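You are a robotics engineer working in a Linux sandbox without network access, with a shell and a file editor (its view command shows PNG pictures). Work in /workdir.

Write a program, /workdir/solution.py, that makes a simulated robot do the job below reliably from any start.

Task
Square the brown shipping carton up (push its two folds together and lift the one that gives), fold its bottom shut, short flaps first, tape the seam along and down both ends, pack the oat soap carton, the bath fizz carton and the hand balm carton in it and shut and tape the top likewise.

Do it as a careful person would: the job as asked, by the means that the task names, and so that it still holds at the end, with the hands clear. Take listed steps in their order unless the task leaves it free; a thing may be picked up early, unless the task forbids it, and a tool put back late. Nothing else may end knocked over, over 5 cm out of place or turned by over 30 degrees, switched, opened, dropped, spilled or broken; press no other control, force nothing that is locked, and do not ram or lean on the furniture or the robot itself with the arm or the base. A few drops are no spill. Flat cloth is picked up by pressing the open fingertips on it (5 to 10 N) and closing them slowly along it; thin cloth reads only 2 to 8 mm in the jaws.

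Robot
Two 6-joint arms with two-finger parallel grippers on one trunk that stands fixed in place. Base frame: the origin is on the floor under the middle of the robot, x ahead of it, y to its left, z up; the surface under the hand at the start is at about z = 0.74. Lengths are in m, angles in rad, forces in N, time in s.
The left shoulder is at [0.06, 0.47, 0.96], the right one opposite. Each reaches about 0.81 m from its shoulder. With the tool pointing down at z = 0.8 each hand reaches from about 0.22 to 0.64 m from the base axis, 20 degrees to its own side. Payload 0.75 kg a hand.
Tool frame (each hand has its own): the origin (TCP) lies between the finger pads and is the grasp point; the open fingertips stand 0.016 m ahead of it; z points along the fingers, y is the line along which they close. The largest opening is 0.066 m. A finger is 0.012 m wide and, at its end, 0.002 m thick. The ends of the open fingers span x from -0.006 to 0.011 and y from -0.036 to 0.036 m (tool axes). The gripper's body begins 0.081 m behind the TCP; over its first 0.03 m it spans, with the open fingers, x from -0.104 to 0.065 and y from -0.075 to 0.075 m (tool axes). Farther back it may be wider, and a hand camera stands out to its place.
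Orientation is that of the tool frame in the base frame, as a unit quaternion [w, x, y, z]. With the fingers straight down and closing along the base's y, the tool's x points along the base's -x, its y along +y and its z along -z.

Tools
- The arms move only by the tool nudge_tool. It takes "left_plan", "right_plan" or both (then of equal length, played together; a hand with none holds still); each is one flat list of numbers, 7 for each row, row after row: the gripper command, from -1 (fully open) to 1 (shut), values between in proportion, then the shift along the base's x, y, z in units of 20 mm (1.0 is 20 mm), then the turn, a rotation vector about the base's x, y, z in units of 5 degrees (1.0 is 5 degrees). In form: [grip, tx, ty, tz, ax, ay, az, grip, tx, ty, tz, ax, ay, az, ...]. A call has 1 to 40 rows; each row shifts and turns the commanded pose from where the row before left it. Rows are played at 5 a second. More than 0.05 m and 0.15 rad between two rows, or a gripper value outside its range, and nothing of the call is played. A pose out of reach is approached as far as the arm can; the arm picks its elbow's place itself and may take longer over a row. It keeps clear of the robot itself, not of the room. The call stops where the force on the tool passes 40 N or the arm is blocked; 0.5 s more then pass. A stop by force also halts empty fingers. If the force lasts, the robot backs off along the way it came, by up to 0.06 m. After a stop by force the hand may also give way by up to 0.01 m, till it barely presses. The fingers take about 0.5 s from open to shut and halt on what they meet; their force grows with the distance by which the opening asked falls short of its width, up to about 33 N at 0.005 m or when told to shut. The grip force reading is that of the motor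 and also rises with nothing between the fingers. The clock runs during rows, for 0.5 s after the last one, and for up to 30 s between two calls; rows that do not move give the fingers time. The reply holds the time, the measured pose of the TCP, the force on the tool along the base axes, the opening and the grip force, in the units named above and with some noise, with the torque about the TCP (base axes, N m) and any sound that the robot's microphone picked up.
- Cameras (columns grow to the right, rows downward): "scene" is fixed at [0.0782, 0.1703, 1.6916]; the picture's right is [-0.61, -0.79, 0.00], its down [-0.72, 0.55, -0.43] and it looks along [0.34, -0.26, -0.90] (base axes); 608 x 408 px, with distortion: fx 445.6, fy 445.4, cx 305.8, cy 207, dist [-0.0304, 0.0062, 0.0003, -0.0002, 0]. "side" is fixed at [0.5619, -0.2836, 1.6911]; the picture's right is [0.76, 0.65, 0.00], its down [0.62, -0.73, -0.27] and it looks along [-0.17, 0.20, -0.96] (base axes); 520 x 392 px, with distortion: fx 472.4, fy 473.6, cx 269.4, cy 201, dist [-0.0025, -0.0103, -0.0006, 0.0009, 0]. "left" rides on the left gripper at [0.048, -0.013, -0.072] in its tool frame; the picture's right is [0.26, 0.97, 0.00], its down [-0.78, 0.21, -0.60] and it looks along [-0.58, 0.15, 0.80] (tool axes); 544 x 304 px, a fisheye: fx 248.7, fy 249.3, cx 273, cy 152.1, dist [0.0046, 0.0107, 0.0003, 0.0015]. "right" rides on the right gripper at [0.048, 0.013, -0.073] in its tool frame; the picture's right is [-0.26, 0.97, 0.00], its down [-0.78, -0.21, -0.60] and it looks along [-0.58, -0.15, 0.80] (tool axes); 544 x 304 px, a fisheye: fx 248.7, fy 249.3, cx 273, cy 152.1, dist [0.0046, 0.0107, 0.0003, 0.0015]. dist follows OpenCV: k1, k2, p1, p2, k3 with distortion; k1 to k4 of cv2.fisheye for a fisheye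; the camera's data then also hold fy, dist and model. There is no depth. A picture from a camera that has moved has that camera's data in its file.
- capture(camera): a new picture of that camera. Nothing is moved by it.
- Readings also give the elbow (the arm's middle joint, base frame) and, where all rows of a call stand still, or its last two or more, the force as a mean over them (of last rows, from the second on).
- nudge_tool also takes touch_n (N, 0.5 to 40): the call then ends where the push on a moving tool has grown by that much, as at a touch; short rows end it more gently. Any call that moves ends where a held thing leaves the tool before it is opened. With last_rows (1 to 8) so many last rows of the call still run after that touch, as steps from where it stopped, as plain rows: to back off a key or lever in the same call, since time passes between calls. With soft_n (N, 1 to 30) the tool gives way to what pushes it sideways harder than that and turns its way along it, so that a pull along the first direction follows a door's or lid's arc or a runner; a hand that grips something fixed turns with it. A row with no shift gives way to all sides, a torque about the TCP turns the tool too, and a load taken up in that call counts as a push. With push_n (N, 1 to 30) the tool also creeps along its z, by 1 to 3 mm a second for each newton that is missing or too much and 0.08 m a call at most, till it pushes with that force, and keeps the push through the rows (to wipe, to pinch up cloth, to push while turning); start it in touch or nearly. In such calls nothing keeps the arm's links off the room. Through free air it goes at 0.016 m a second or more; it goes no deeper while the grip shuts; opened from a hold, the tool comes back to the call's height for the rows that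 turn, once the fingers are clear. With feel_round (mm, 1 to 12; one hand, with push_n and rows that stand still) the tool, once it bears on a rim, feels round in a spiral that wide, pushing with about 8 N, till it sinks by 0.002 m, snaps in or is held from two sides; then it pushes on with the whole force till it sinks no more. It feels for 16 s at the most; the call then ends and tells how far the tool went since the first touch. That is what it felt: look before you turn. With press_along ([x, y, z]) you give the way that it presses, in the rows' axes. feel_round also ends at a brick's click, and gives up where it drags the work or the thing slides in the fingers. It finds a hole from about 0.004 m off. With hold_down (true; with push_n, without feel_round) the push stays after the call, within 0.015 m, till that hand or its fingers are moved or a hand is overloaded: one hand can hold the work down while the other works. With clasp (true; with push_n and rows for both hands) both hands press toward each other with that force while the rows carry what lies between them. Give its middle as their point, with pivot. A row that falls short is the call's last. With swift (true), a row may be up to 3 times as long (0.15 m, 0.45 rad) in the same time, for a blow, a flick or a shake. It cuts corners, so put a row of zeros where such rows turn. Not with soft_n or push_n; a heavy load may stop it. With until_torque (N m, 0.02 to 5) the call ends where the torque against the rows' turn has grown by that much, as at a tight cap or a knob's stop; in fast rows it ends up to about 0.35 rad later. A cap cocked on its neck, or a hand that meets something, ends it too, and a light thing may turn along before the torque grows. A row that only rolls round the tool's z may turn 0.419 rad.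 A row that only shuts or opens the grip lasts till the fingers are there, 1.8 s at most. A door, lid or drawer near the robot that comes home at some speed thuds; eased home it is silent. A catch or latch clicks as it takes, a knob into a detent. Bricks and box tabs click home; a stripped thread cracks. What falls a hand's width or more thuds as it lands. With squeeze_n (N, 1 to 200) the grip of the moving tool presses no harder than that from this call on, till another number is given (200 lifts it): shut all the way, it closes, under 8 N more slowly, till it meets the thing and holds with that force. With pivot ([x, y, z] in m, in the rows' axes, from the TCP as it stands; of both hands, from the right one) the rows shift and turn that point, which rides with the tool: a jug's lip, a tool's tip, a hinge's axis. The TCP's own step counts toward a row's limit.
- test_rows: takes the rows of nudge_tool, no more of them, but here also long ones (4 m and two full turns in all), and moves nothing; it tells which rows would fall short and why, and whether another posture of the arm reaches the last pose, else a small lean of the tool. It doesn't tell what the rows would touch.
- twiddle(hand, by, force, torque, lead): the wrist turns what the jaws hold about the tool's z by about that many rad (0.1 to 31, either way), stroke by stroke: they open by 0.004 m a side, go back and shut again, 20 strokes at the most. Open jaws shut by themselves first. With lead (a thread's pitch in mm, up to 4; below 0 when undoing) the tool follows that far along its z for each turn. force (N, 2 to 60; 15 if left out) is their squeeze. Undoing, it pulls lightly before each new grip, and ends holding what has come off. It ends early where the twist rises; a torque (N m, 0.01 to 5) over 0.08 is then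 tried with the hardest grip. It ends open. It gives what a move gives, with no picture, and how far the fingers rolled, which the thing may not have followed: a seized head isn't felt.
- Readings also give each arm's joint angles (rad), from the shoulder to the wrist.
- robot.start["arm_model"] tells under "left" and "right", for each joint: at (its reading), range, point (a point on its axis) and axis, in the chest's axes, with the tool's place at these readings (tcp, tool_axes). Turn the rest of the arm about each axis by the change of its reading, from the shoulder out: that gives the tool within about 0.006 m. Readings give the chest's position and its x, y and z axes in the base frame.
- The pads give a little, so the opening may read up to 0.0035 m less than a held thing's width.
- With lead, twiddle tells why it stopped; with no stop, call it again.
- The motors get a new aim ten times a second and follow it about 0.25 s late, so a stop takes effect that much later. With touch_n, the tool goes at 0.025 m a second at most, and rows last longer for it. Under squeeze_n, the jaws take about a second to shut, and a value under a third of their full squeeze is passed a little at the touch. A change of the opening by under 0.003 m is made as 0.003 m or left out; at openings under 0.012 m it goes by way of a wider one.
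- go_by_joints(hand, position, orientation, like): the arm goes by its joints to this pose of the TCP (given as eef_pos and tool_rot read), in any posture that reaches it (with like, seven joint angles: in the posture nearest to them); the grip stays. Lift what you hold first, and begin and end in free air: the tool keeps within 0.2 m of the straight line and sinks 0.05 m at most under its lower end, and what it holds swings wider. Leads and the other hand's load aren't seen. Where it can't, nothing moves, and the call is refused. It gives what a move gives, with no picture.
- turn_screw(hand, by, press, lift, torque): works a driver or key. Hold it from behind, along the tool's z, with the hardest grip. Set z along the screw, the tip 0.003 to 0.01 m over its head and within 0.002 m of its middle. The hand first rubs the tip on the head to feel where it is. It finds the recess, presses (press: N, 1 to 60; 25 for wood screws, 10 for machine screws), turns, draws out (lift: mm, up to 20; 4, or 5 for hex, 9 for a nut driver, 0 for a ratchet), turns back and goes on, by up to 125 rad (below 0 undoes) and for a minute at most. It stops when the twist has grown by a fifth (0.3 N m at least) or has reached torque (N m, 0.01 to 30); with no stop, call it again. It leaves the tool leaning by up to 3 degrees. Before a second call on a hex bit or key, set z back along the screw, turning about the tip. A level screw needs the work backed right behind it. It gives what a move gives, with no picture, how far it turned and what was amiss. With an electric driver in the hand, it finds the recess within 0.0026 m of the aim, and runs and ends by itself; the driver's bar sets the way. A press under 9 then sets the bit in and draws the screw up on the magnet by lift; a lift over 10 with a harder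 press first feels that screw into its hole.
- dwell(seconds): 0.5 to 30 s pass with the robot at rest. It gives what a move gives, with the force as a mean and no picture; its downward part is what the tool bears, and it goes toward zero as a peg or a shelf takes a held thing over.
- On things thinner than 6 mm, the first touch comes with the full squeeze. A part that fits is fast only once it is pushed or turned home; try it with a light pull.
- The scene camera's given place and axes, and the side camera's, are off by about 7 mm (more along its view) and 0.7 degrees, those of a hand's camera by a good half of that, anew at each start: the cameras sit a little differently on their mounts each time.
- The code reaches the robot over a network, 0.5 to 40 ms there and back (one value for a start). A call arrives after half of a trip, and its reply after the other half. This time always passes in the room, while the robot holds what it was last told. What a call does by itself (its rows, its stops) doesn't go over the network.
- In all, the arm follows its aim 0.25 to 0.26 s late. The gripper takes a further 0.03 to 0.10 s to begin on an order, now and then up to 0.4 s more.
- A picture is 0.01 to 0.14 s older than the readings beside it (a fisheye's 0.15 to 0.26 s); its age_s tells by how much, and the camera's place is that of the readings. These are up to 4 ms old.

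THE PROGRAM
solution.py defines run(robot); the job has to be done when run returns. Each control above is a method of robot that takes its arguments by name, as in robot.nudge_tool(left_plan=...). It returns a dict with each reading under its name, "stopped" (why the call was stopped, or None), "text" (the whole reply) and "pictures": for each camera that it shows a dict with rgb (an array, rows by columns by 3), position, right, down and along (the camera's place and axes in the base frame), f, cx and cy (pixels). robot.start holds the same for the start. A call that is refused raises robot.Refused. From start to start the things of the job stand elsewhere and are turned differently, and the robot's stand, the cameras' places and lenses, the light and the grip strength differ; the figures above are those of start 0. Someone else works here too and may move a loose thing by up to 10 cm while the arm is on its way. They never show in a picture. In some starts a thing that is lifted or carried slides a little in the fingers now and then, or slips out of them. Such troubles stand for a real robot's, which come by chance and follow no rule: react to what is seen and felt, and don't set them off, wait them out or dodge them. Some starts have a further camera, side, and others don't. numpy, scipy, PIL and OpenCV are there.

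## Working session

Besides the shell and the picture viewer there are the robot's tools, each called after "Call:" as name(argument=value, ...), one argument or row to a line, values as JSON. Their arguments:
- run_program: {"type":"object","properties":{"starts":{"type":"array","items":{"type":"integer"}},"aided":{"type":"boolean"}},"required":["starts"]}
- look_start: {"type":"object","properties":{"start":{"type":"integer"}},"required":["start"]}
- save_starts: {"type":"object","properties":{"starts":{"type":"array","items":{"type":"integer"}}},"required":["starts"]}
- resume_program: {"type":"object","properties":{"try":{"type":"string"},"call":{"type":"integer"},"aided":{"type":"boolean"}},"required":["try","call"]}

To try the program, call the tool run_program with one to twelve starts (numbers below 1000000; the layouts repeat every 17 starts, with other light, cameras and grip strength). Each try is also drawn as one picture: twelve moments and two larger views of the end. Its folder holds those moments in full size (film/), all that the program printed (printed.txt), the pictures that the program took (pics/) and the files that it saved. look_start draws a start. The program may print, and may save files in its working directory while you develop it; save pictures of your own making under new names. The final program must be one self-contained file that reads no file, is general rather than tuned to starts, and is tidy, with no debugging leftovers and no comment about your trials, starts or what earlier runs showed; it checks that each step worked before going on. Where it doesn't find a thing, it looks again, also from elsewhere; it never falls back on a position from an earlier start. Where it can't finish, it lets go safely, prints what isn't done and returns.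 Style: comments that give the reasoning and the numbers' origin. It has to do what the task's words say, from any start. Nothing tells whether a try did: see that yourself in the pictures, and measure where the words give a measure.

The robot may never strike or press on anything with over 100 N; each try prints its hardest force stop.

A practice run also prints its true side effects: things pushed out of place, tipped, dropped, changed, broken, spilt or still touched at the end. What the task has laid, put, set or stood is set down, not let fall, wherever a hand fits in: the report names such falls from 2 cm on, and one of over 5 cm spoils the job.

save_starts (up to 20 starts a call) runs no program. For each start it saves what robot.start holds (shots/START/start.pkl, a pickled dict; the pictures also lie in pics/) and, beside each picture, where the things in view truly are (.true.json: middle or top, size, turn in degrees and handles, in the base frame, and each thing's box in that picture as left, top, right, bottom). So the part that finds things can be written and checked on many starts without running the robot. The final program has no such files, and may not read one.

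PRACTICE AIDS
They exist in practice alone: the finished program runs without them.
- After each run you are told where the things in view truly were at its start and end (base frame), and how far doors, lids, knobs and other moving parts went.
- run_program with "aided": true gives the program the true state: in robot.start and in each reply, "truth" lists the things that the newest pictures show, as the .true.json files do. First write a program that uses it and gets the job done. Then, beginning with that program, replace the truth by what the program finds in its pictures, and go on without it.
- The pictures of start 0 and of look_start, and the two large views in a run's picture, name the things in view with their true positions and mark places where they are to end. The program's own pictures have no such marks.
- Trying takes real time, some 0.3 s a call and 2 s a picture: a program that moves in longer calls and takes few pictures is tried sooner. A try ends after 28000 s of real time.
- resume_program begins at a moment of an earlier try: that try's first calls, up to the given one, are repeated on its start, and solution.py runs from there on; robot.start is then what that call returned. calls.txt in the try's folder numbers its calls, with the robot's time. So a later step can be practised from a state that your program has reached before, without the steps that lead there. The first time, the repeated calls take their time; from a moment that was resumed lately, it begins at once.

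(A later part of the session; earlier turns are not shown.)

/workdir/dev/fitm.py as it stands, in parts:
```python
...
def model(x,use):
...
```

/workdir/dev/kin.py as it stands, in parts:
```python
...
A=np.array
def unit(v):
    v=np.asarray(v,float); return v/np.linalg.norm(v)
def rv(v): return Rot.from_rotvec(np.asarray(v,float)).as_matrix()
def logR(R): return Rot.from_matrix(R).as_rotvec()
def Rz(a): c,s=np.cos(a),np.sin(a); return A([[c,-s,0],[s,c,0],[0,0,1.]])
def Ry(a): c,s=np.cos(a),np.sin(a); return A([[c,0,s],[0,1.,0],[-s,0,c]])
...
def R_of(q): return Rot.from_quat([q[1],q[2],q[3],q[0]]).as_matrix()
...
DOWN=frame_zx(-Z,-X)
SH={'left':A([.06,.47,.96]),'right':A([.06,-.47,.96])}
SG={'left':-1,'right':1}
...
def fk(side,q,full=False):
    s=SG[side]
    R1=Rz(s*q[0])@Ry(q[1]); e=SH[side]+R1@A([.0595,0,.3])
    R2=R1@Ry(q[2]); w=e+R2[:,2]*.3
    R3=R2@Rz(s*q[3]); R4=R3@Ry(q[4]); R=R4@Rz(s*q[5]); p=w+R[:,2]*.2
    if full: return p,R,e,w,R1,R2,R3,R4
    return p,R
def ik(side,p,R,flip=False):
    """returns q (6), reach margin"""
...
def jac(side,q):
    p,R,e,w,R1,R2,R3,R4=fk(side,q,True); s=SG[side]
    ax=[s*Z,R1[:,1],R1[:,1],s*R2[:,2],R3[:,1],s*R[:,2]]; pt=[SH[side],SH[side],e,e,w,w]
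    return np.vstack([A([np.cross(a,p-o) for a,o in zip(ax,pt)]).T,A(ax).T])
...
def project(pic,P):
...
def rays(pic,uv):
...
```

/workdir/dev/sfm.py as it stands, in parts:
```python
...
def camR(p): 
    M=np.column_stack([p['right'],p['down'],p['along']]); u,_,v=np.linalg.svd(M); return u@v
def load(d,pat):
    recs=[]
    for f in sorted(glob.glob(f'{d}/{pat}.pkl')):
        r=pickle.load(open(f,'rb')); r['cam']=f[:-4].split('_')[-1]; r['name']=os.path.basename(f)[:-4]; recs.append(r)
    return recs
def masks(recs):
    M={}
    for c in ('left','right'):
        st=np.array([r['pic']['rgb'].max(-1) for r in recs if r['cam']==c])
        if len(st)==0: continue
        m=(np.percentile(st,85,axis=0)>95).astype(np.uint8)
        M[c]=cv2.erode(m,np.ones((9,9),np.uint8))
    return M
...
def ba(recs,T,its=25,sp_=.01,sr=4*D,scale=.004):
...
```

```bash
cd /workdir/dev
cat > chk.py <<'EOF'
from sfm import *
recs=load('../runs/005_start8','k*')+load('../runs/003_start0','*_right')
for h in ('left','right'):
  for rs in (recs[:60],recs[60:]):
    E=[];M=[]
    for r in rs:
        if r['cam']!=h: continue
        p,R=fk(h,r['q'][h]); E.append(np.r_[R.T@(r['p'][h]-p)*1e3,logR(R.T@r['R'][h])/D]); M.append(np.r_[r['R'][h].T@(r['pic']['position']-r['p'][h])*1e3,logR(r['R'][h].T@camR(r['pic']))])
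    if E: print(h,np.mean(E,0),np.std(E,0),'\n',np.mean(M,0).round(4).tolist(),np.std(M,0))
for s in range(0,17,3):
    d=pickle.load(open(f'../shots/{s}/start.pkl','rb'))
    for h in ('left','right'):
        R=R_of(d[h+'_tool_rot']); p=d['pictures'][h]; print(s,h,R.T@(p['position']-d[h+'_eef_pos'])*1e3,logR(R.T@camR(p)),p['f'],p['cx'],p['cy'],p['rgb'].shape)
EOF
python3 chk.py
```

```text
left [-0.16  -0.067 -0.363  0.021 -0.061 -0.044] [0.292 0.275 0.268 0.07  0.08  0.064] 
 [49.3786, -12.7214, -73.9053, -0.5427, -0.4179, 1.2651] [0.336 0.483 0.193 0.001 0.001 0.001]
right [-0.118 -0.018 -0.272  0.006 -0.057  0.051] [0.305 0.26  0.211 0.06  0.07  0.064] 
 [48.6027, 12.4352, -72.7224, -0.4475, -0.5827, 1.7607] [0.317 0.25  0.219 0.001 0.001 0.001]
right [-0.021 -0.073 -0.178  0.057 -0.045 -0.   ] [0.288 0.232 0.134 0.031 0.049 0.035] 
 [48.0118, 13.1327, -72.5166, -0.4494, -0.5834, 1.7598] [0.355 0.504 0.153 0.002 0.001 0.001]
0 left [ 47.822 -14.66  -73.342] [-0.544 -0.422  1.262] 248.7 273.0 152.1 (304, 544, 3)
0 right [ 47.636  13.174 -72.6  ] [-0.448 -0.583  1.76 ] 248.7 273.0 152.1 (304, 544, 3)
3 left [ 47.137 -11.464 -72.991] [-0.542 -0.419  1.265] 248.7 273.0 152.1 (304, 544, 3)
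3 right [ 48.518  13.012 -72.328] [-0.447 -0.583  1.762] 248.7 273.0 152.1 (304, 544, 3)
6 left [ 47.536 -11.818 -73.119] [-0.543 -0.417  1.263] 248.7 273.0 152.1 (304, 544, 3)
6 right [ 48.688  13.351 -72.152] [-0.446 -0.582  1.759] 248.7 273.0 152.1 (304, 544, 3)
9 left [ 46.662 -11.75  -73.306] [-0.543 -0.418  1.264] 248.7 273.0 152.1 (304, 544, 3)
9 right [ 49.071  13.378 -72.506] [-0.448 -0.581  1.76 ] 248.7 273.0 152.1 (304, 544, 3)
12 left [ 47.162 -11.753 -73.301] [-0.544 -0.415  1.263] 248.7 273.0 152.1 (304, 544, 3)
12 right [ 49.172  13.314 -72.42 ] [-0.446 -0.581  1.76 ] 248.7 273.0 152.1 (304, 544, 3)
15 left [ 46.852 -13.806 -73.155] [-0.543 -0.418  1.267] 248.7 273.0 152.1 (304, 544, 3)
15 right [ 48.028  13.363 -72.654] [-0.446 -0.583  1.76 ] 248.7 273.0 152.1 (304, 544, 3)
```

```bash
cd /workdir/dev; cat > cal.py <<'EOF'
from kin import *
import cv2, scipy.sparse as sp
SIDES=('left','right')
MOUNT={'left':(A([.0478,-.0127,-.0732]),rv([-.543,-.418,1.264])),'right':(A([.0484,.0130,-.0725]),rv([-.447,-.583,1.760]))}
def skew(v):
    S=np.zeros(v.shape[:-1]+(3,3)); S[...,0,1]=-v[...,2];S[...,0,2]=v[...,1];S[...,1,0]=v[...,2];S[...,1,2]=-v[...,0];S[...,2,0]=-v[...,1];S[...,2,1]=v[...,0]; return S
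def true_pose(h,q,p,R,off):
    p0,R0=fk(h,q); p1,R1=fk(h,q+off); return p+p1-p0,R1@R0.T@R
def cam_pose(h,q,pic,x):
    """true camera place and axes; x = 6 joint offsets, mount shift, mount turn"""
    M=np.column_stack([pic['right'],pic['down'],pic['along']]); u,_,v=np.linalg.svd(M); M=u@v
    R=M@MOUNT[h][1].T; p=pic['position']-R@MOUNT[h][0]
    p,R=true_pose(h,q,p,R,x[:6])
    return p+R@(MOUNT[h][0]+x[6:9]),R@rv(x[9:12])@MOUNT[h][1],p,R
def fixed(pic,c,M):
    return dict(pic,position=c,right=M[:,0],down=M[:,1],along=M[:,2])
def features(views):
    sift=cv2.SIFT_create(contrastThreshold=.015,enable_precise_upscale=True)
    for h in SIDES:
        own=[v for v in views if v['cam']==h]
        if not own: continue
        lit=np.percentile([v['pic']['rgb'].max(-1) for v in own],80,axis=0)>95
        mask=cv2.erode(lit.astype(np.uint8),np.ones((9,9),np.uint8))
        for v in own:
            k,d=sift.detectAndCompute(cv2.cvtColor(v['pic']['rgb'],cv2.COLOR_RGB2GRAY),mask)
            v['d']=np.sqrt(d/d.sum(1,keepdims=True))
            v['b']=rays(fixed(v['pic'],np.zeros(3),np.eye(3)),A([p.pt for p in k]))
def match(a,b,gate,ratio):
    da,db=a['b']@a['Rc'].T,b['b']@b['Rc'].T; t=unit(b['c']-a['c'])
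    na=np.cross(t,da); na/=np.linalg.norm(na,axis=1,keepdims=True)
    ok=(np.abs(na@db.T)<gate)&(np.cross(na,t)@db.T>0)&((da@t)[:,None]>(db@t)[None]-gate)
    Dm=np.sqrt(np.maximum(2-2*np.where(ok,a['d']@b['d'].T,0),0))
    o=np.argpartition(Dm,1,axis=1)[:,:2]; r=np.arange(len(o)); d1,d2=Dm[r,o[:,0]],Dm[r,o[:,1]]
    g=(d1<ratio*d2)&(d1<.42)&(Dm.argmin(0)[o[:,0]]==r)
    return r[g],o[g,0]
def calibrate(views,x0=None,verbose=False):
    features(views)
    x=np.zeros(24) if x0 is None else x0.copy()
    prior=np.tile(np.r_[[1.2*D]*3,[3*D]*3,[.002,.002,.003],[.3*D]*3],2)
    sl={'left':slice(0,12),'right':slice(12,24)}
    def place():
        for v in views:
            h=v['cam']; v['c'],v['Rc'],p,R=cam_pose(h,v['q'][h],v['pic'],x[sl[h]])
            J=jac(h,v['q'][h]+x[sl[h]][:6]); J[:3]+=np.cross(J[3:].T,v['c']-p).T
            G=np.zeros((6,24)); G[:,sl[h]]=np.hstack([J,np.kron(np.eye(2),R)]); v['G']=G
    for gate,ratio,scales in ((.2,.72,[.06,.04,.03,.02,.012,.008,.005,.004]),(.02,.75,[.008,.005,.003,.003]),(.008,.8,[.003,.002,.002,.002])):
        place(); I=[];Jx=[];Ba=[];Bb=[]
        for i,a in enumerate(views):
            for j,b in enumerate(views[:i]):
                if np.linalg.norm(a['c']-b['c'])<.03: continue
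                ia,ib=match(a,b,gate,ratio)
                if len(ia)>=5: I+=[i]*len(ia); Jx+=[j]*len(ia); Ba.append(a['b'][ia]); Bb.append(b['b'][ib])
        I,Jx,Ba,Bb=A(I),A(Jx),np.vstack(Ba),np.vstack(Bb)
        for sc in scales:
            place(); C=A([v['c'] for v in views]); Rc=A([v['Rc'] for v in views]); G=A([v['G'] for v in views])
            a=np.einsum('nij,nj->ni',Rc[I],Ba); b=np.einsum('nij,nj->ni',Rc[Jx],Bb); t=C[Jx]-C[I]
            ta,tb=np.cross(t,a),np.cross(t,b); n=np.sqrt((ta**2).sum(1)+(tb**2).sum(1)); ab=np.cross(a,b)
            e=(t*ab).sum(1)/n
            dn_t=(np.cross(a,ta)+np.cross(b,tb))/n[:,None]; dn_a=np.cross(a,np.cross(ta,t))/n[:,None]; dn_b=np.cross(b,np.cross(tb,t))/n[:,None]
            de_t=(ab-e[:,None]*dn_t)/n[:,None]; de_a=(np.cross(a,-tb)-e[:,None]*dn_a)/n[:,None]; de_b=(np.cross(b,ta)-e[:,None]*dn_b)/n[:,None]
            Jm=np.einsum('ni,nij->nj',np.hstack([-de_t,de_a]),G[I])+np.einsum('ni,nij->nj',np.hstack([de_t,de_b]),G[Jx])
            w=1/(1+(e/sc)**2)**2/(3*sc)**2
            H=Jm.T@(Jm*w[:,None])+np.diag(prior**-2)
            x-=np.linalg.solve(H,Jm.T@(w*e)+x/prior**2)
        if verbose: print(len(e),np.median(np.abs(e)),(np.abs(e)<.003).mean())
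    return x,np.linalg.inv(H),(np.abs(e)<.003).sum()
def show(x):
    for y in (x[:12],x[12:]): print(' off',(y[:6]/D).round(2),'mount',(y[6:9]*1e3).round(1),(y[9:]/D).round(2))
EOF
cat > tcal.py <<'EOF'
from cal import *
from sfm import load
import time,pickle
np.set_printoptions(precision=3,suppress=True,linewidth=170)
V=load('../runs/005_start8','k*')
t=time.time(); x,cov,n=calibrate(V,verbose=True); show(x); show(np.sqrt(np.diag(cov))); print(time.time()-t)
np.save('cal8.npy',x)
rng=np.random.default_rng(0)
def diff(x,y):
    for h,p,R,s in (('left',A([.4,.05,.8]),Rz(-1.2)@Ry(-.5)@DOWN,slice(0,6)),('right',A([.4,-.2,.8]),DOWN,slice(12,18))):
        q,_=ik(h,p,R); a=fk(h,q+x[s]); b=fk(h,q+y[s]); print('  ',h,((a[0]-b[0])*1e3).round(1),(logR(a[1]@b[1].T)/D).round(2),end='')
    print()
for k in (8,8,8,12,12,12):
    idx=rng.choice(30,k,replace=False); W=[V[2*i+j] for i in idx for j in (0,1)]
    t=time.time(); y,_,n=calibrate(W); print(k,n,round(time.time()-t,1),end=''); diff(x,y)
# overlay truth
ims=[]
for v in [V[i] for i in (6,8,9,11,7,2)]:
    h=v['cam']; c,M,_,_=cam_pose(h,v['q'][h],v['pic'],x[:12] if h=='left' else x[12:]); pic=fixed(v['pic'],c,M)
    im=cv2.resize(pic['rgb'][...,::-1],None,fx=1.7,fy=1.7,interpolation=cv2.INTER_CUBIC)
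    T={t['name']:t for w in V for t in w['truth']}
    def pts(P): 
        for u in project(pic,P): cv2.circle(im,tuple(int(k) for k in (u+.5)*1.7),2,(0,0,255),-1)
    for nme in ('oat soap carton','bath fizz carton','hand balm carton'):
        t=T[nme]; pts([A(t['centre'])+Rz(t['yaw']*D)@(A(t['size'])/2*[a,b,1]) for a in (-1,1) for b in (-1,1)])
    t=T['brown shipping carton']; pts([A(t['centre'])+Rz(t['yaw']*D)@A([a,b,.01]) for a in (-.11,.04,.26) for b in (-.125,-.05,.05,.125)])
    ims.append(im)
cv2.imwrite('../v/m.png',np.vstack([np.hstack(ims[i:i+2]) for i in (0,2,4)]))
EOF
python3 tcal.py
```

```text
82798 0.001075668684910159 0.7916737119254088
99342 0.0010734079145006802 0.8214954399951682
101972 0.001008245524885421 0.8783489585376378
 off [ 0.43  0.41 -0.4  -3.62  1.6  -1.41] mount [-0.7 -1.5  1. ] [-0.27 -0.1   0.08]
 off [ 1.67  0.36 -0.54 -2.1  -1.38  2.18] mount [-2.1  2.1  3.3] [ 0.4  -0.66 -0.03]
 off [0.01 0.02 0.02 0.   0.01 0.3 ] mount [0.2 0.3 0.2] [0.01 0.01 0.3 ]
 off [0.02 0.02 0.02 0.   0.01 0.3 ] mount [0.1 0.3 0.2] [0.01 0.01 0.3 ]
37.338722229003906
8 5856 2.4   left [ 0.3  0.1 -0.4] [0.02 0.03 0.05]   right [0.1 0.2 0.5] [ 0.06 -0.06 -0.12]
8 5795 2.2   left [ 0.4  0.8 -0.4] [0.06 0.05 0.08]   right [-0.6  1.  -0. ] [ 0.01 -0.02  0.17]
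8 4959 2.2   left [-0.1 -0.8  0.3] [-0.05 -0.03 -0.05]   right [-0.4  0.4  1. ] [ 0.11 -0.07 -0.06]
12 16647 6.5   left [0.  0.2 0.5] [-0.04 -0.03  0.04]   right [ 0.2 -0.2 -0.1] [-0.02 -0.04  0.08]
12 14428 6.5   left [-0.4 -0.1 -0.3] [ 0.03 -0.02 -0.07]   right [-0.1 -0.2 -0.3] [-0.04  0.01 -0.02]
12 14172 6.5   left [-0.2 -0.2 -0. ] [-0.01 -0.01 -0.  ]   right [ 0.  -0.5 -0.3] [-0.03  0.03  0.03]
```

View /workdir/v/m.png

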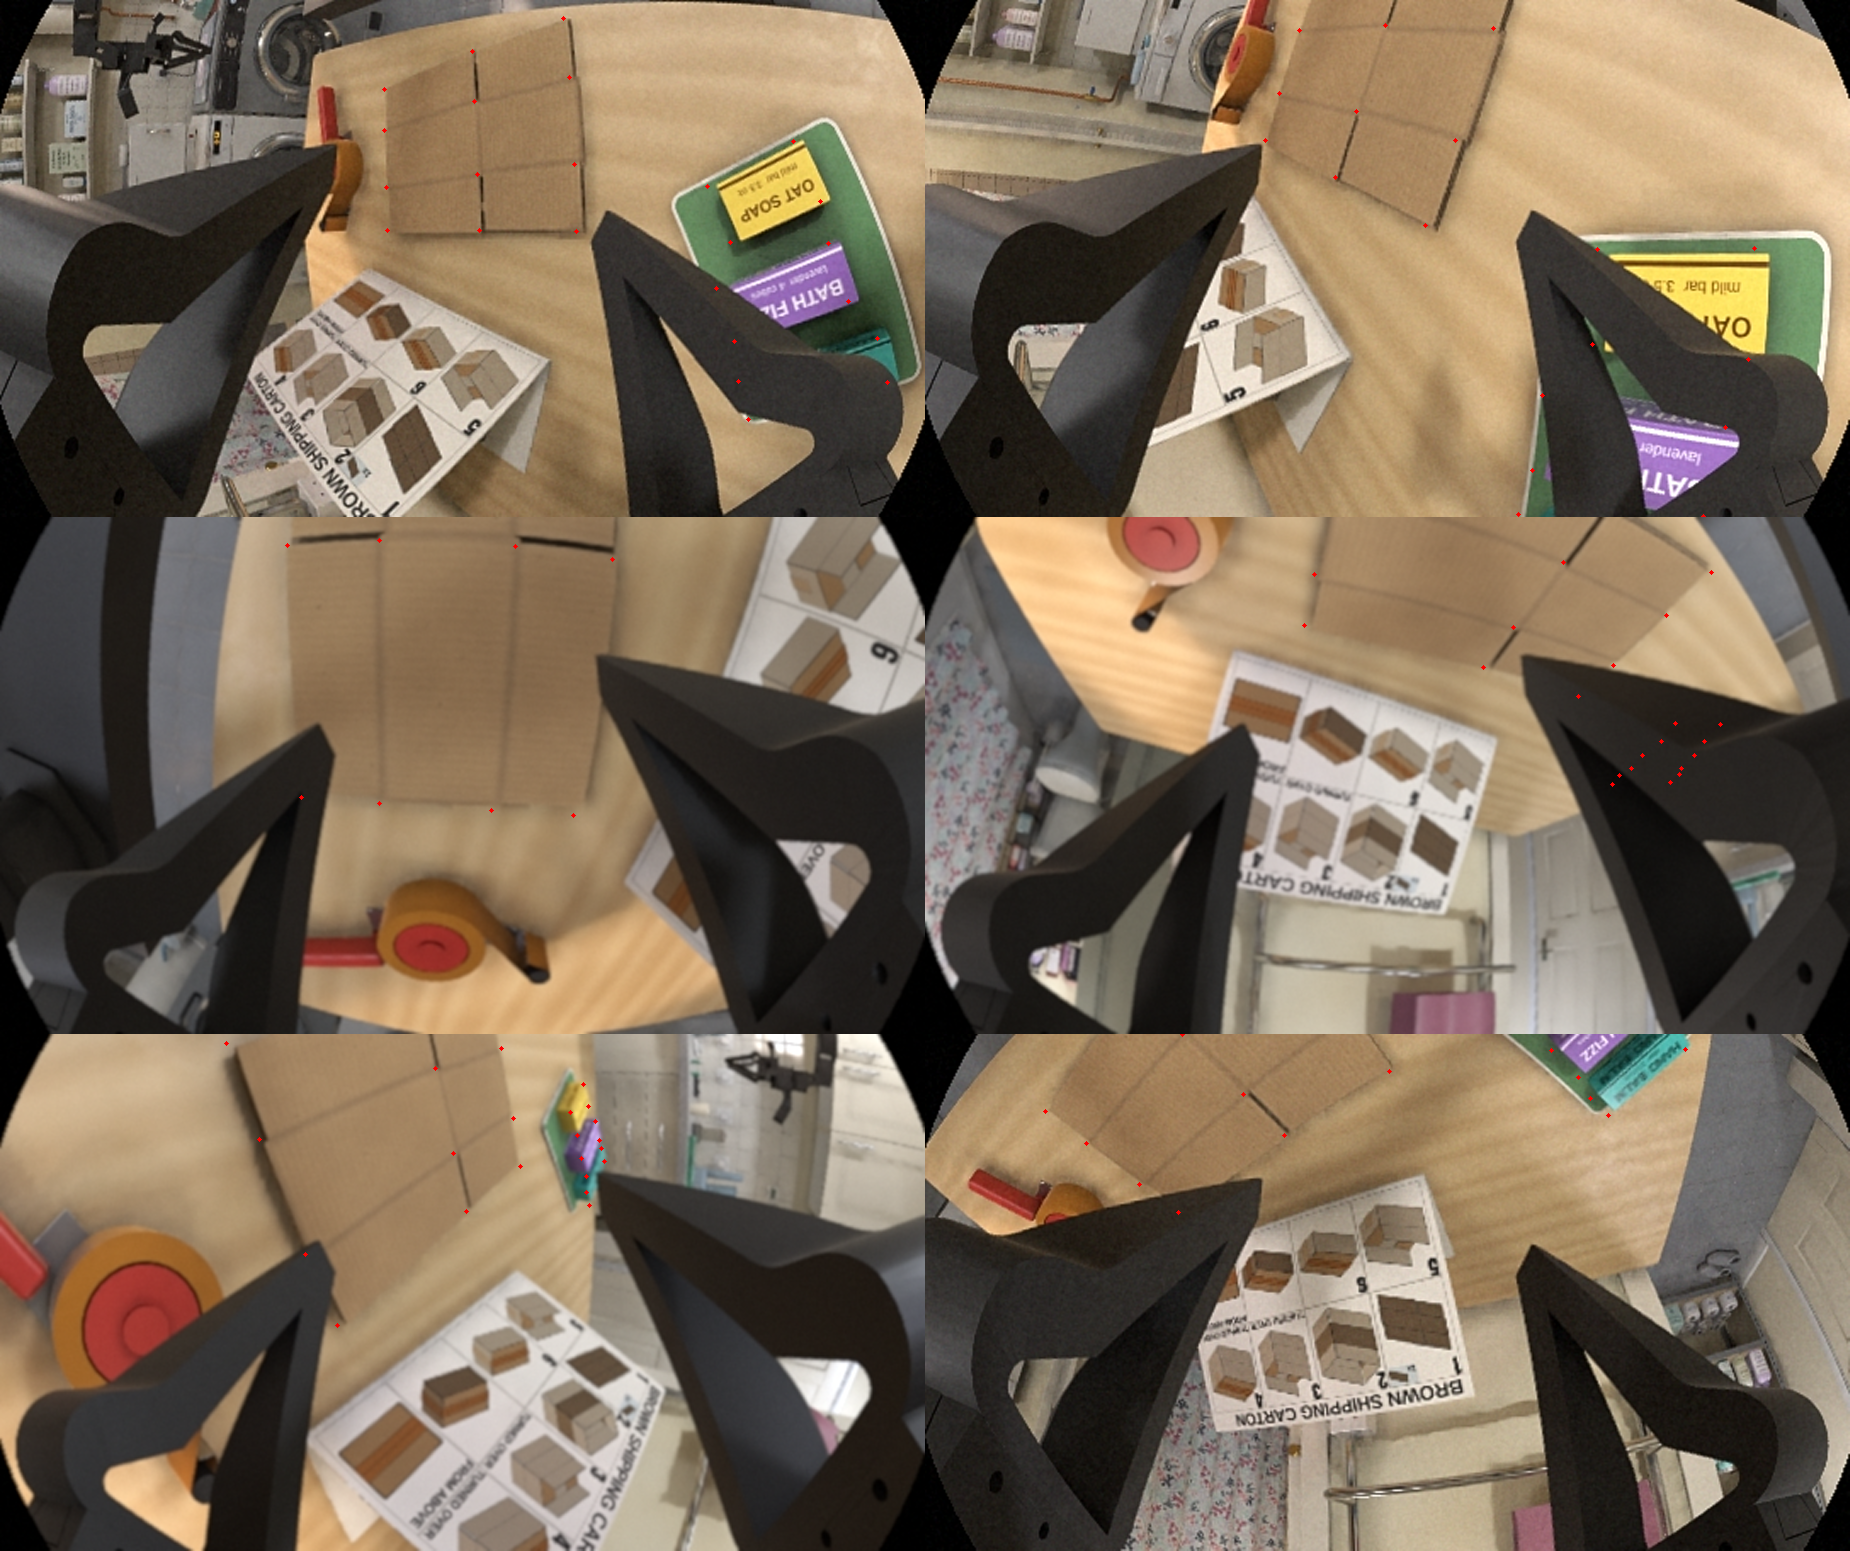

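```bash
cd /workdir/dev; cat > edge.py <<'EOF'
from kin import *
import cv2
from scipy.ndimage import map_coordinates
def prep(pic):
    """log colours, lightly smoothed; a mask of what is neither finger nor the lens's black rim"""
    if 'lab' in pic: return pic
    rgb=pic['rgb'].astype(np.float32); g=np.log(cv2.GaussianBlur(rgb,(0,0),.8)+12)
    pic['lab']=np.dstack([g.mean(2),2.5*(g[...,0]-g[...,2]),3*(g[...,0]+g[...,2]-2*g[...,1])/2]).astype(np.float32)
    if 'free' not in pic: pic['free']=np.ones(rgb.shape[:2],np.uint8)
    return pic
def hidden(eye,P,quads,eps=.003):
    """quads: (n,3,3) corner, side, side"""
    if len(quads)==0: return np.zeros(len(P),bool)
    Q=A(quads); o,a,b=Q[:,0],Q[:,1],Q[:,2]; n=np.cross(a,b); d=P-eye; L=np.linalg.norm(d,axis=1)
    den=d@n.T; t=((o-eye)*n).sum(1)/np.where(np.abs(den)<1e-12,1e-12,den)
    H=eye+t[...,None]*d[:,None]-o; nn=(n*n).sum(1)
    s=(H*np.cross(b,n)).sum(2)/nn; r=(H*np.cross(n,a)).sum(2)/nn
    la,lb=np.linalg.norm(a,axis=1),np.linalg.norm(b,axis=1); m=.0008
    return ((t>0)&((1-t)*L[:,None]>eps)&(s*la>m)&((1-s)*la>m)&(r*lb>m)&((1-r)*lb>m)).any(1)
def box_model(c,R,size):
    h=A(size)/2; V=lambda *s:c+R@(h*s); E=[];Q=[]
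    for a in (-1,1):
        for b in (-1,1): E+=[(V(-1,a,b),V(1,a,b)),(V(a,-1,b),V(a,1,b)),(V(a,b,-1),V(a,b,1))]
        Q+=[(V(a,-1,-1),R[:,1]*size[1],R[:,2]*size[2]),(V(-1,a,-1),R[:,0]*size[0],R[:,2]*size[2]),(V(-1,-1,a),R[:,0]*size[0],R[:,1]*size[1])]
    return A(E),Q
def samples(E,counts):
    k=np.repeat(np.arange(len(E)),counts); f=np.concatenate([.06+.88*(np.arange(n)+.5)/n for n in counts])[:,None]
    d=E[k,1]-E[k,0]; return E[k,0]+d*f,d/np.linalg.norm(d,axis=1,keepdims=True),k
def profile(pic,P,T,reach):
    uv=project(pic,P); t=project(pic,P+T*1e-3)-uv; L=np.linalg.norm(t,axis=1); t/=L[:,None]+1e-9; n=t[:,::-1]*[1,-1]
    s=np.arange(-reach-1,reach+1.01,.5); acc=0; ok=1
    for a in (-2.,0,2.):
        m=(uv[:,None]+n[:,None]*s[None,:,None]+a*t[:,None]).astype(np.float32)
        acc=acc+cv2.remap(pic['lab'],m[...,0],m[...,1],cv2.INTER_LINEAR)/3
        ok=ok*cv2.remap(pic['free'],m[...,0],m[...,1],cv2.INTER_NEAREST)
    g=np.linalg.norm(acc[:,4:]-acc[:,:-4],axis=2)*(ok[:,4:]*ok[:,:-4])
    return uv,n,s[2:-2],g,ok[:,len(s)//2]>0,L
def fit(model,x0,sd,pics,reaches=(12,8,5,3,2.5),gap=.008,floor=.04):
    x=A(x0,float); sd=A(sd,float); free=np.flatnonzero(sd>0)
    for reach in reaches:
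        E,Q=model(x); counts=np.maximum(2,(np.linalg.norm(E[:,1]-E[:,0],axis=1)/gap).astype(int))
        P,T,k=samples(E,counts); dP=[]
        for i in free:
            y=x.copy(); y[i]+=sd[i]*.01; dP.append((samples(model(y)[0],counts)[0]-P)/.01)
        Js=[];Gs=[];Ks=[]
        for pic in pics:
            prep(pic); vis=~hidden(pic['position'],P,Q)&((P-pic['position'])@pic['along']>.02)
            if vis.sum()<3: continue
            uv,n,s,g,ok,L=profile(pic,P[vis],T[vis],reach); ok&=L>.15
            J=np.stack([((project(pic,P[vis]+d[vis]*.01)-uv)*n).sum(1)/.01 for d in dP],1)
            Js.append(J[ok]);Gs.append(g[ok]);Ks.append(k[vis][ok])
        if not Js: return x,0,0,None
        J,G,K=np.vstack(Js),np.vstack(Gs),np.concatenate(Ks)
        peak=np.zeros_like(G); peak[:,1:-1]=(G[:,1:-1]>=G[:,:-2])&(G[:,1:-1]>G[:,2:])&(G[:,:-2]>0)&(G[:,2:]>0)
        W=peak*np.clip((G-floor)/(G+.1),0,1); sub=np.zeros_like(G)
        sub[:,1:-1]=.25*(G[:,:-2]-G[:,2:])/np.minimum(G[:,:-2]-2*G[:,1:-1]+G[:,2:],-1e-6); S=s+np.clip(sub,-.25,.25)
        dx=np.zeros(len(free)); z=(x-A(x0))[free]/sd[free]
        for sg in np.geomspace(reach*.6,max(.8,reach*.2),6):
            w=W*np.exp(-.5*((S-(J@dx)[:,None])/sg)**2); tot=w.sum(1); tgt=(w*S).sum(1)/(tot+1e-9); w=tot/(tot+.15)/(sg*sg*4)
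            H=J.T@(J*w[:,None])+np.eye(len(free)); dx=np.linalg.solve(H,J.T@(w*tgt)-z)
        x[free]+=dx*sd[free]
    hit=(W*np.exp(-.5*((S-(J@dx)[:,None])/1.2)**2)).max(1)
    out=np.zeros(len(x)); out[free]=np.sqrt(np.diag(np.linalg.inv(H)))*sd[free]
    return x,float((hit>.15).mean()) if len(hit) else 0.,len(hit),out
def draw(pic,EQ,scale=1.7,im=None,col=(0,0,255)):
    if im is None: im=cv2.resize(pic['rgb'][...,::-1],None,fx=scale,fy=scale,interpolation=cv2.INTER_CUBIC)
    E,Q=EQ; P,T,k=samples(E,np.maximum(2,(np.linalg.norm(E[:,1]-E[:,0],axis=1)/.005).astype(int)))
    P=P[~hidden(pic['position'],P,Q)&((P-pic['position'])@pic['along']>.02)]
    if len(P):
      for u in project(pic,P): cv2.circle(im,tuple(int(round(c*16)) for c in (u+.5)*scale-.5),12,col,-1,cv2.LINE_AA,4)
    return im
def sheet(ims,cols,name='/workdir/v/m.png'):
    H=max(i.shape[0] for i in ims);W=max(i.shape[1] for i in ims)
    ims=[cv2.copyMakeBorder(i,0,H-i.shape[0],0,W-i.shape[1],0) for i in ims]
    while len(ims)%cols: ims.append(np.zeros_like(ims[0]))
    cv2.imwrite(name,np.vstack([np.hstack(ims[i:i+cols]) for i in range(0,len(ims),cols)]))
EOF
cat > tg.py <<'EOF'
from cal import *
from edge import *
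from sfm import load,masks
np.set_printoptions(precision=3,suppress=True,linewidth=170)
V=load('../runs/005_start8','k*'); x=np.load('cal8.npy'); M=masks(V)
T={t['name']:t for w in V for t in w['truth']}
for h in SIDES:
    pics=[]
    for v in V:
        if v['cam']==h:
            c,Mx,_,_=cam_pose(h,v['q'][h],v['pic'],x[:12] if h=='left' else x[12:]); p=fixed(v['pic'],c,Mx); p['free']=M[h]; pics.append(p)
    for nme in ('oat soap carton','bath fizz carton','hand balm carton'):
        t=T[nme]; m=lambda y:box_model(y[:3],Rz(y[3]),t['size']); x0=np.r_[t['centre'],t['yaw']*D]
        y,q,n,sd=fit(m,x0,[.01,.01,.01,.05],pics); print(h,nme,(y-x0)*[1e3,1e3,1e3,1/D],q,n)
    t=T['brown shipping carton']; x0=np.r_[t['centre'],t['yaw']*D,.125,.0505]
    def flat(y):
        P=lambda u,v,z=.0105:y[:3]+Rz(y[3])@A([u,v,z]); E=[(P(.26,-.05),P(.26,.05)),(P(-.11,-.05,.003),P(-.11,.05,.003))]
        for s in (-1,1): E+=[(P(.04,s*y[4]),P(.26,s*y[4])),(P(.04,s*y[4]),P(-.11,s*y[4],.005)),(P(.04,s*y[5]),P(.04,s*y[4])),(P(.04,s*y[5]),P(.26,s*y[5]))]
        return A(E),[]
    y,q,n,sd=fit(flat,x0,[.01,.01,.01,.05,.003,.002],pics); print(h,'flat',(y-x0)*[1e3,1e3,1e3,1/D,1e3,1e3],q,n)
EOF
python3 tg.py
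```

```text
left oat soap carton [-3.83   7.414  2.838 -0.249] 0.9310344827586207 696
left bath fizz carton [-3.413  8.602  1.18   0.652] 0.9315068493150684 584
left hand balm carton [-4.442  9.197 -1.496  0.409] 0.9441340782122905 537
left flat [-2.506  9.162  2.699  1.056  0.439 -3.417] 0.6092447587774691 3959
right oat soap carton [-4.827  5.065  0.756  0.769] 0.9458874458874459 462
right bath fizz carton [-4.061  8.68   1.206  2.046] 0.864367816091954 435
right hand balm carton [-11.954   5.582   0.882   3.097] 0.7867803837953091 469
right flat [-3.387  4.13   1.613  1.893  0.717 -3.531] 0.5023302263648469 3004
```

```bash
cd /workdir/dev; cat > fitm2.py <<'EOF'
from sfm import *
from edge import *
from cal import fixed,MOUNT
from scipy.optimize import least_squares
np.set_printoptions(precision=2,suppress=True,linewidth=190)
recs,P,obs=pickle.load(open(sys.argv[1]+'/ba.pk','rb'))
M=masks(recs); T={t['name']:t for w in recs for t in w['truth']}
pics=[dict(fixed(r['pic'],r['c'],r['Rc']),free=M[r['cam']]) for r in recs]
src=[];dst=[]
for nme in ('oat soap carton','bath fizz carton','hand balm carton'):
    t=T[nme]; m=lambda y:box_model(y[:3],Rz(y[3]),t['size']); x0=np.r_[t['centre'],t['yaw']*D]
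    y,q,n,sd=fit(m,x0,[.01,.01,.01,.05],pics); print(nme,(y-x0)*[1e3,1e3,1e3,1/D],q,n); src.append(y[:3]); dst.append(x0[:3])
t=T['brown shipping carton']; x0=np.r_[t['centre'],t['yaw']*D,.125,.0505,0,0,1]
def flat(y):
    P=lambda u,v,z=.0105:y[:3]+Rz(y[3])@rv([y[6],y[7],0])@A([u,v,z])*y[8]; E=[(P(.26,-.05),P(.26,.05)),(P(-.11,-.05,.003),P(-.11,.05,.003))]
    for s in (-1,1): E+=[(P(.04,s*y[4]),P(.26,s*y[4])),(P(.04,s*y[4]),P(-.11,s*y[4],.005)),(P(.04,s*y[5]),P(.04,s*y[4])),(P(.04,s*y[5]),P(.26,s*y[5]))]
    return A(E),[]
y,q,n,sd=fit(flat,x0,[.01,.01,.01,.05,.003,.002,.02,.02,.02],pics); print('flat',(y-x0)*[1e3,1e3,1e3,1/D,1e3,1e3,1/D,1/D,100],q,n)
def grav(h,q):
    p,R,e,w,R1,R2,R3,R4=fk(h,q,True); s=SG[h]
    ax=[s*Z,R1[:,1],R1[:,1],s*R2[:,2],R3[:,1],s*R[:,2]]; pt=[SH[h],SH[h],e,e,w,w]
    ms=[(.8,SH[h]+R1@A([.02,0,.21]),1),(.32,e+R2[:,2]*.106,2),(.41,e+R2[:,2]*.25,3),(.115,w+R4[:,2]*.047,4),(.7,w+R@A([-.012,0,.09]),5)]
    return A([sum(np.cross(c-pt[j],-9.81*m*Z)@ax[j] for m,c,k in ms if k>=j) for j in range(6)])
for r in recs:
    h=r['cam']; r['g']=grav(h,r['q'][h]); r['Rt']=camR(r['pic'])@MOUNT[h][1].T; r['pt']=r['pic']['position']-r['Rt']@MOUNT[h][0]; r['f0']=fk(h,r['q'][h])
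N=32
def model(x,use):
    out=[]
    for r in recs:
        h=r['cam']; y=(x[7:7+N] if h=='left' else x[7+N:])*use
        dq=y[:6]+y[12:18]*r['g']
        p,R,e,w,R1,R2,R3,R4=fk(h,r['q'][h]+dq*D,True)
        p=p+1e-3*(y[18:21]+R1@A([y[24],y[25],y[26]])+R2@A([y[27],0,y[28]])+R3@A([y[29],y[30],0]))
        p=r['pt']+p-r['f0'][0]; R=R@r['f0'][1].T@r['Rt']
        B=rv(y[21:24]*D); p=SH[h]+B@(p-SH[h]); R=B@R
        c=p+R@(MOUNT[h][0]+y[6:9]*1e-3); Rc=R@rv(y[9:12]*D)@MOUNT[h][1]
        G=rv(x[3:6]*D); o=A([.4,0,1]); c=G@(c-o)*(1+x[6]*.01)+o+x[:3]*1e-3; Rc=G@Rc
        w=min(1,np.sqrt(r['nobs']/200))
        out+=[w*(r['c']-c)*1e3,w*logR(r['Rc']@Rc.T)/D*10]
    pw=np.r_[[.01]*7,np.tile(np.r_[[.1]*6,[.1]*3,[1]*3,[.3]*6,[.05]*3,[.5]*3,[.15]*8],2)]
    return np.concatenate(out+[x*pw])
def U(*g):
    u=np.zeros(N); u[:12]=1
    for a,b in g: u[a:b]=1
    return u
for name,use in [('base',U()),('+flex',U((12,18))),('+bt',U((18,21))),('+bt+br',U((18,24))),('+links',U((24,32))),('all',U((12,32)))]:
    s=least_squares(model,np.zeros(7+2*N),args=(use,),loss='soft_l1',f_scale=1.5,max_nfev=15); e=s.fun[:-7-2*N].reshape(-1,6)
    print(name,'rms mm',np.sqrt((e[:,:3]**2).mean(0)),'deg',np.sqrt((e[:,3:]**2).mean(0))/10,'cost',round(s.cost,1),' gauge',s.x[:7])
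    for y in (s.x[7:7+N],s.x[7+N:]): print('  off',y[:6],'mount',y[6:12],y[12:][use[12:]>0])
EOF
time python3 fitm2.py ../runs/005_start8
```

```text
oat soap carton [-4.75  6.24 -5.3   0.42] 0.8247151621384751 1141
bath fizz carton [-5.65  4.65 -3.82  0.86] 0.9113207547169812 1060
hand balm carton [-6.34  6.41 -7.29  0.17] 0.8871128871128872 1001
flat [-5.54 -1.8  -3.41  0.98 -0.37 -3.71 -0.96 -0.34  2.75] 0.5741127348643006 7185
base rms mm [0.64 0.79 0.9 ] deg [0.05 0.09 0.05] cost 79.6  gauge [-2.32 -5.36  3.56 -0.21  1.02 -0.    1.28]
  off [ 0.36  0.78 -0.72 -3.68  1.55 -1.56] mount [-0.89 -1.84  2.96 -0.29 -0.12 -0.  ] []
  off [ 1.26  0.53 -0.58 -2.07 -1.48  1.99] mount [-2.37  2.43  4.44  0.42 -0.61  0.07] []
+flex rms mm [0.63 0.73 0.86] deg [0.05 0.08 0.04] cost 71.3  gauge [-1.76 -5.19  4.15 -0.18  0.9   0.    1.33]
  off [ 0.43  0.8  -0.49 -3.63  1.53 -1.44] mount [-0.92 -1.61  3.18 -0.25 -0.12  0.02] [-0.   -0.   -0.05  0.08  0.13 -0.5 ]
  off [ 1.28  0.42 -0.01 -2.06 -1.47  2.01] mount [-2.52  2.51  4.56  0.37 -0.64  0.09] [-0.    0.01 -0.13  0.3   0.46  0.12]
+bt rms mm [0.43 0.4  0.66] deg [0.04 0.09 0.04] cost 50.8  gauge [-0.59 -6.48  1.48 -0.23  1.05 -0.09  1.64]
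  off [ 0.21  0.37 -0.31 -3.7   1.56 -1.61] mount [-0.32 -1.58  0.36 -0.3  -0.12  0.01] [-0.22 -3.71 -0.47]
  off [ 1.3   0.26 -0.34 -2.08 -1.46  1.98] mount [-2.16  1.68  3.48  0.39 -0.63  0.05] [0.18 3.43 0.54]
+bt+br rms mm [0.43 0.38 0.63] deg [0.04 0.08 0.04] cost 45.2  gauge [-0.14 -6.33  1.46 -0.25  1.04 -0.11  1.71]
  off [ 0.27  0.29 -0.27 -3.62  1.57 -1.49] mount [-0.37 -1.23  0.49 -0.24 -0.12  0.03] [-0.15 -3.61 -0.28  0.15 -0.08  0.01]
  off [ 1.38  0.13 -0.32 -2.06 -1.41  1.99] mount [-2.25  1.53  3.35  0.35 -0.67  0.07] [ 0.14  3.35  0.35 -0.1   0.08 -0.05]
+links rms mm [0.43 0.39 0.63] deg [0.04 0.09 0.04] cost 48.9  gauge [-3.13 -5.88  1.36 -0.25  1.09 -0.03  0.92]
  off [ 0.24  0.32 -0.27 -3.72  1.57 -1.64] mount [ 0.06 -1.4   1.52 -0.3  -0.11  0.01] [ 0.49 -0.08  2.29  0.45  2.86  0.31 -0.72  0.  ]
  off [ 1.24  0.22 -0.33 -2.08 -1.45  1.97] mount [-1.83  1.65  4.57  0.39 -0.64  0.06] [ 0.52 -0.08  2.46  0.48  1.87 -0.4   0.19  0.  ]
all rms mm [0.4  0.38 0.67] deg [0.03 0.08 0.04] cost 42.3  gauge [-0.12 -5.94  1.7  -0.23  1.04 -0.06  1.68]
  off [ 0.33  0.25 -0.23 -3.63  1.58 -1.53] mount [-0.35 -1.3   0.28 -0.24 -0.11 -0.02] [-0.    0.   -0.01 -0.05 -0.01 -0.19 -0.06 -3.3  -0.1   0.16 -0.05  0.02  0.03  0.01 -0.09  0.15  0.5   0.44 -0.02 -0.  ]
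  off [ 1.38 -0.01  0.1  -2.04 -1.4   2.04] mount [-2.26  1.69  3.51  0.33 -0.67  0.07] [ 0.    0.01 -0.11  0.01  0.2   0.08  0.07  3.05  0.16 -0.13  0.04 -0.05 -0.03 -0.12 -0.12  0.23  0.09 -0.35 -0.19  0.  ]
real	0m42.748s
user	0m50.526s
sys	0m0.249s
```

```bash
cd /workdir/dev; python3 - <<'EOF'
s=open('cal.py').read()
s=s.replace("p,R=true_pose(h,q,p,R,x[:6])\n","p,R=true_pose(h,q,p,R,x[:6]); p=p+x[12:15]\n")
s=s.replace("np.zeros(24)","np.zeros(30)").replace("[.3*D]*3],2)","[.3*D]*3,[.004]*3],2)").replace("slice(0,12),'right':slice(12,24)","slice(0,15),'right':slice(15,30)")
s=s.replace("np.zeros((6,24))","np.zeros((6,30))").replace("np.kron(np.eye(2),R)])","np.kron(np.eye(2),R),np.eye(6,3)])")
s=s.replace("(x[:12],x[12:]): print(' off',(y[:6]/D).round(2),'mount',(y[6:9]*1e3).round(1),(y[9:]/D).round(2))","(x[:15],x[15:]): print(' off',(y[:6]/D).round(2),'mount',(y[6:9]*1e3).round(1),(y[9:12]/D).round(2),'base',(y[12:]*1e3).round(1))")
s=s.replace("np.cross(J[3:].T,v['c']-p).T","np.cross(J[3:].T,v['c']-p).T")
open('cal.py','w').write(s)
s=open('tg.py').read()
s=s.replace("x=np.load('cal8.npy')","x=calibrate(V[:40],verbose=True)[0]; show(x); np.save('cal8.npy',x)").replace("x[:12] if h=='left' else x[12:]","x[:15] if h=='left' else x[15:]")
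open('tg.py','w').write(s)
EOF
python3 tg.py
```

```text
34013 0.0010212111948277067 0.8031634963102343
40973 0.0010270755629556158 0.827130061259854
42212 0.0009663722322441888 0.8826400075807828
 off [ 0.33  0.44 -0.37 -3.63  1.62 -1.52] mount [-0.8 -1.3  0.7] [-0.3  -0.08  0.05] base [ 0.8 -3.2  0.4]
 off [ 1.36  0.27 -0.48 -2.09 -1.37  2.1 ] mount [-2.7  1.3  3.5] [ 0.36 -0.64 -0.02] base [-0.8  3.2 -0.4]
left oat soap carton [-2.757  5.525  3.47  -0.174] 0.938953488372093 688
left bath fizz carton [-2.22   6.793  1.689  0.699] 0.9223140495867769 605
left hand balm carton [-3.306  7.452 -1.102  0.46 ] 0.953405017921147 558
left flat [-1.023  7.807  2.386  1.035  0.478 -3.431] 0.6122758272290982 3959
right oat soap carton [-1.574  6.002  0.97   0.622] 0.9372294372294372 462
right bath fizz carton [-2.068  7.579  1.455  2.763] 0.8687089715536105 457
right hand balm carton [-8.673  5.365  1.271  2.774] 0.7851063829787234 470
right flat [-1.801  5.31   1.653  1.556  0.659 -3.513] 0.5038244097106751 3007
```

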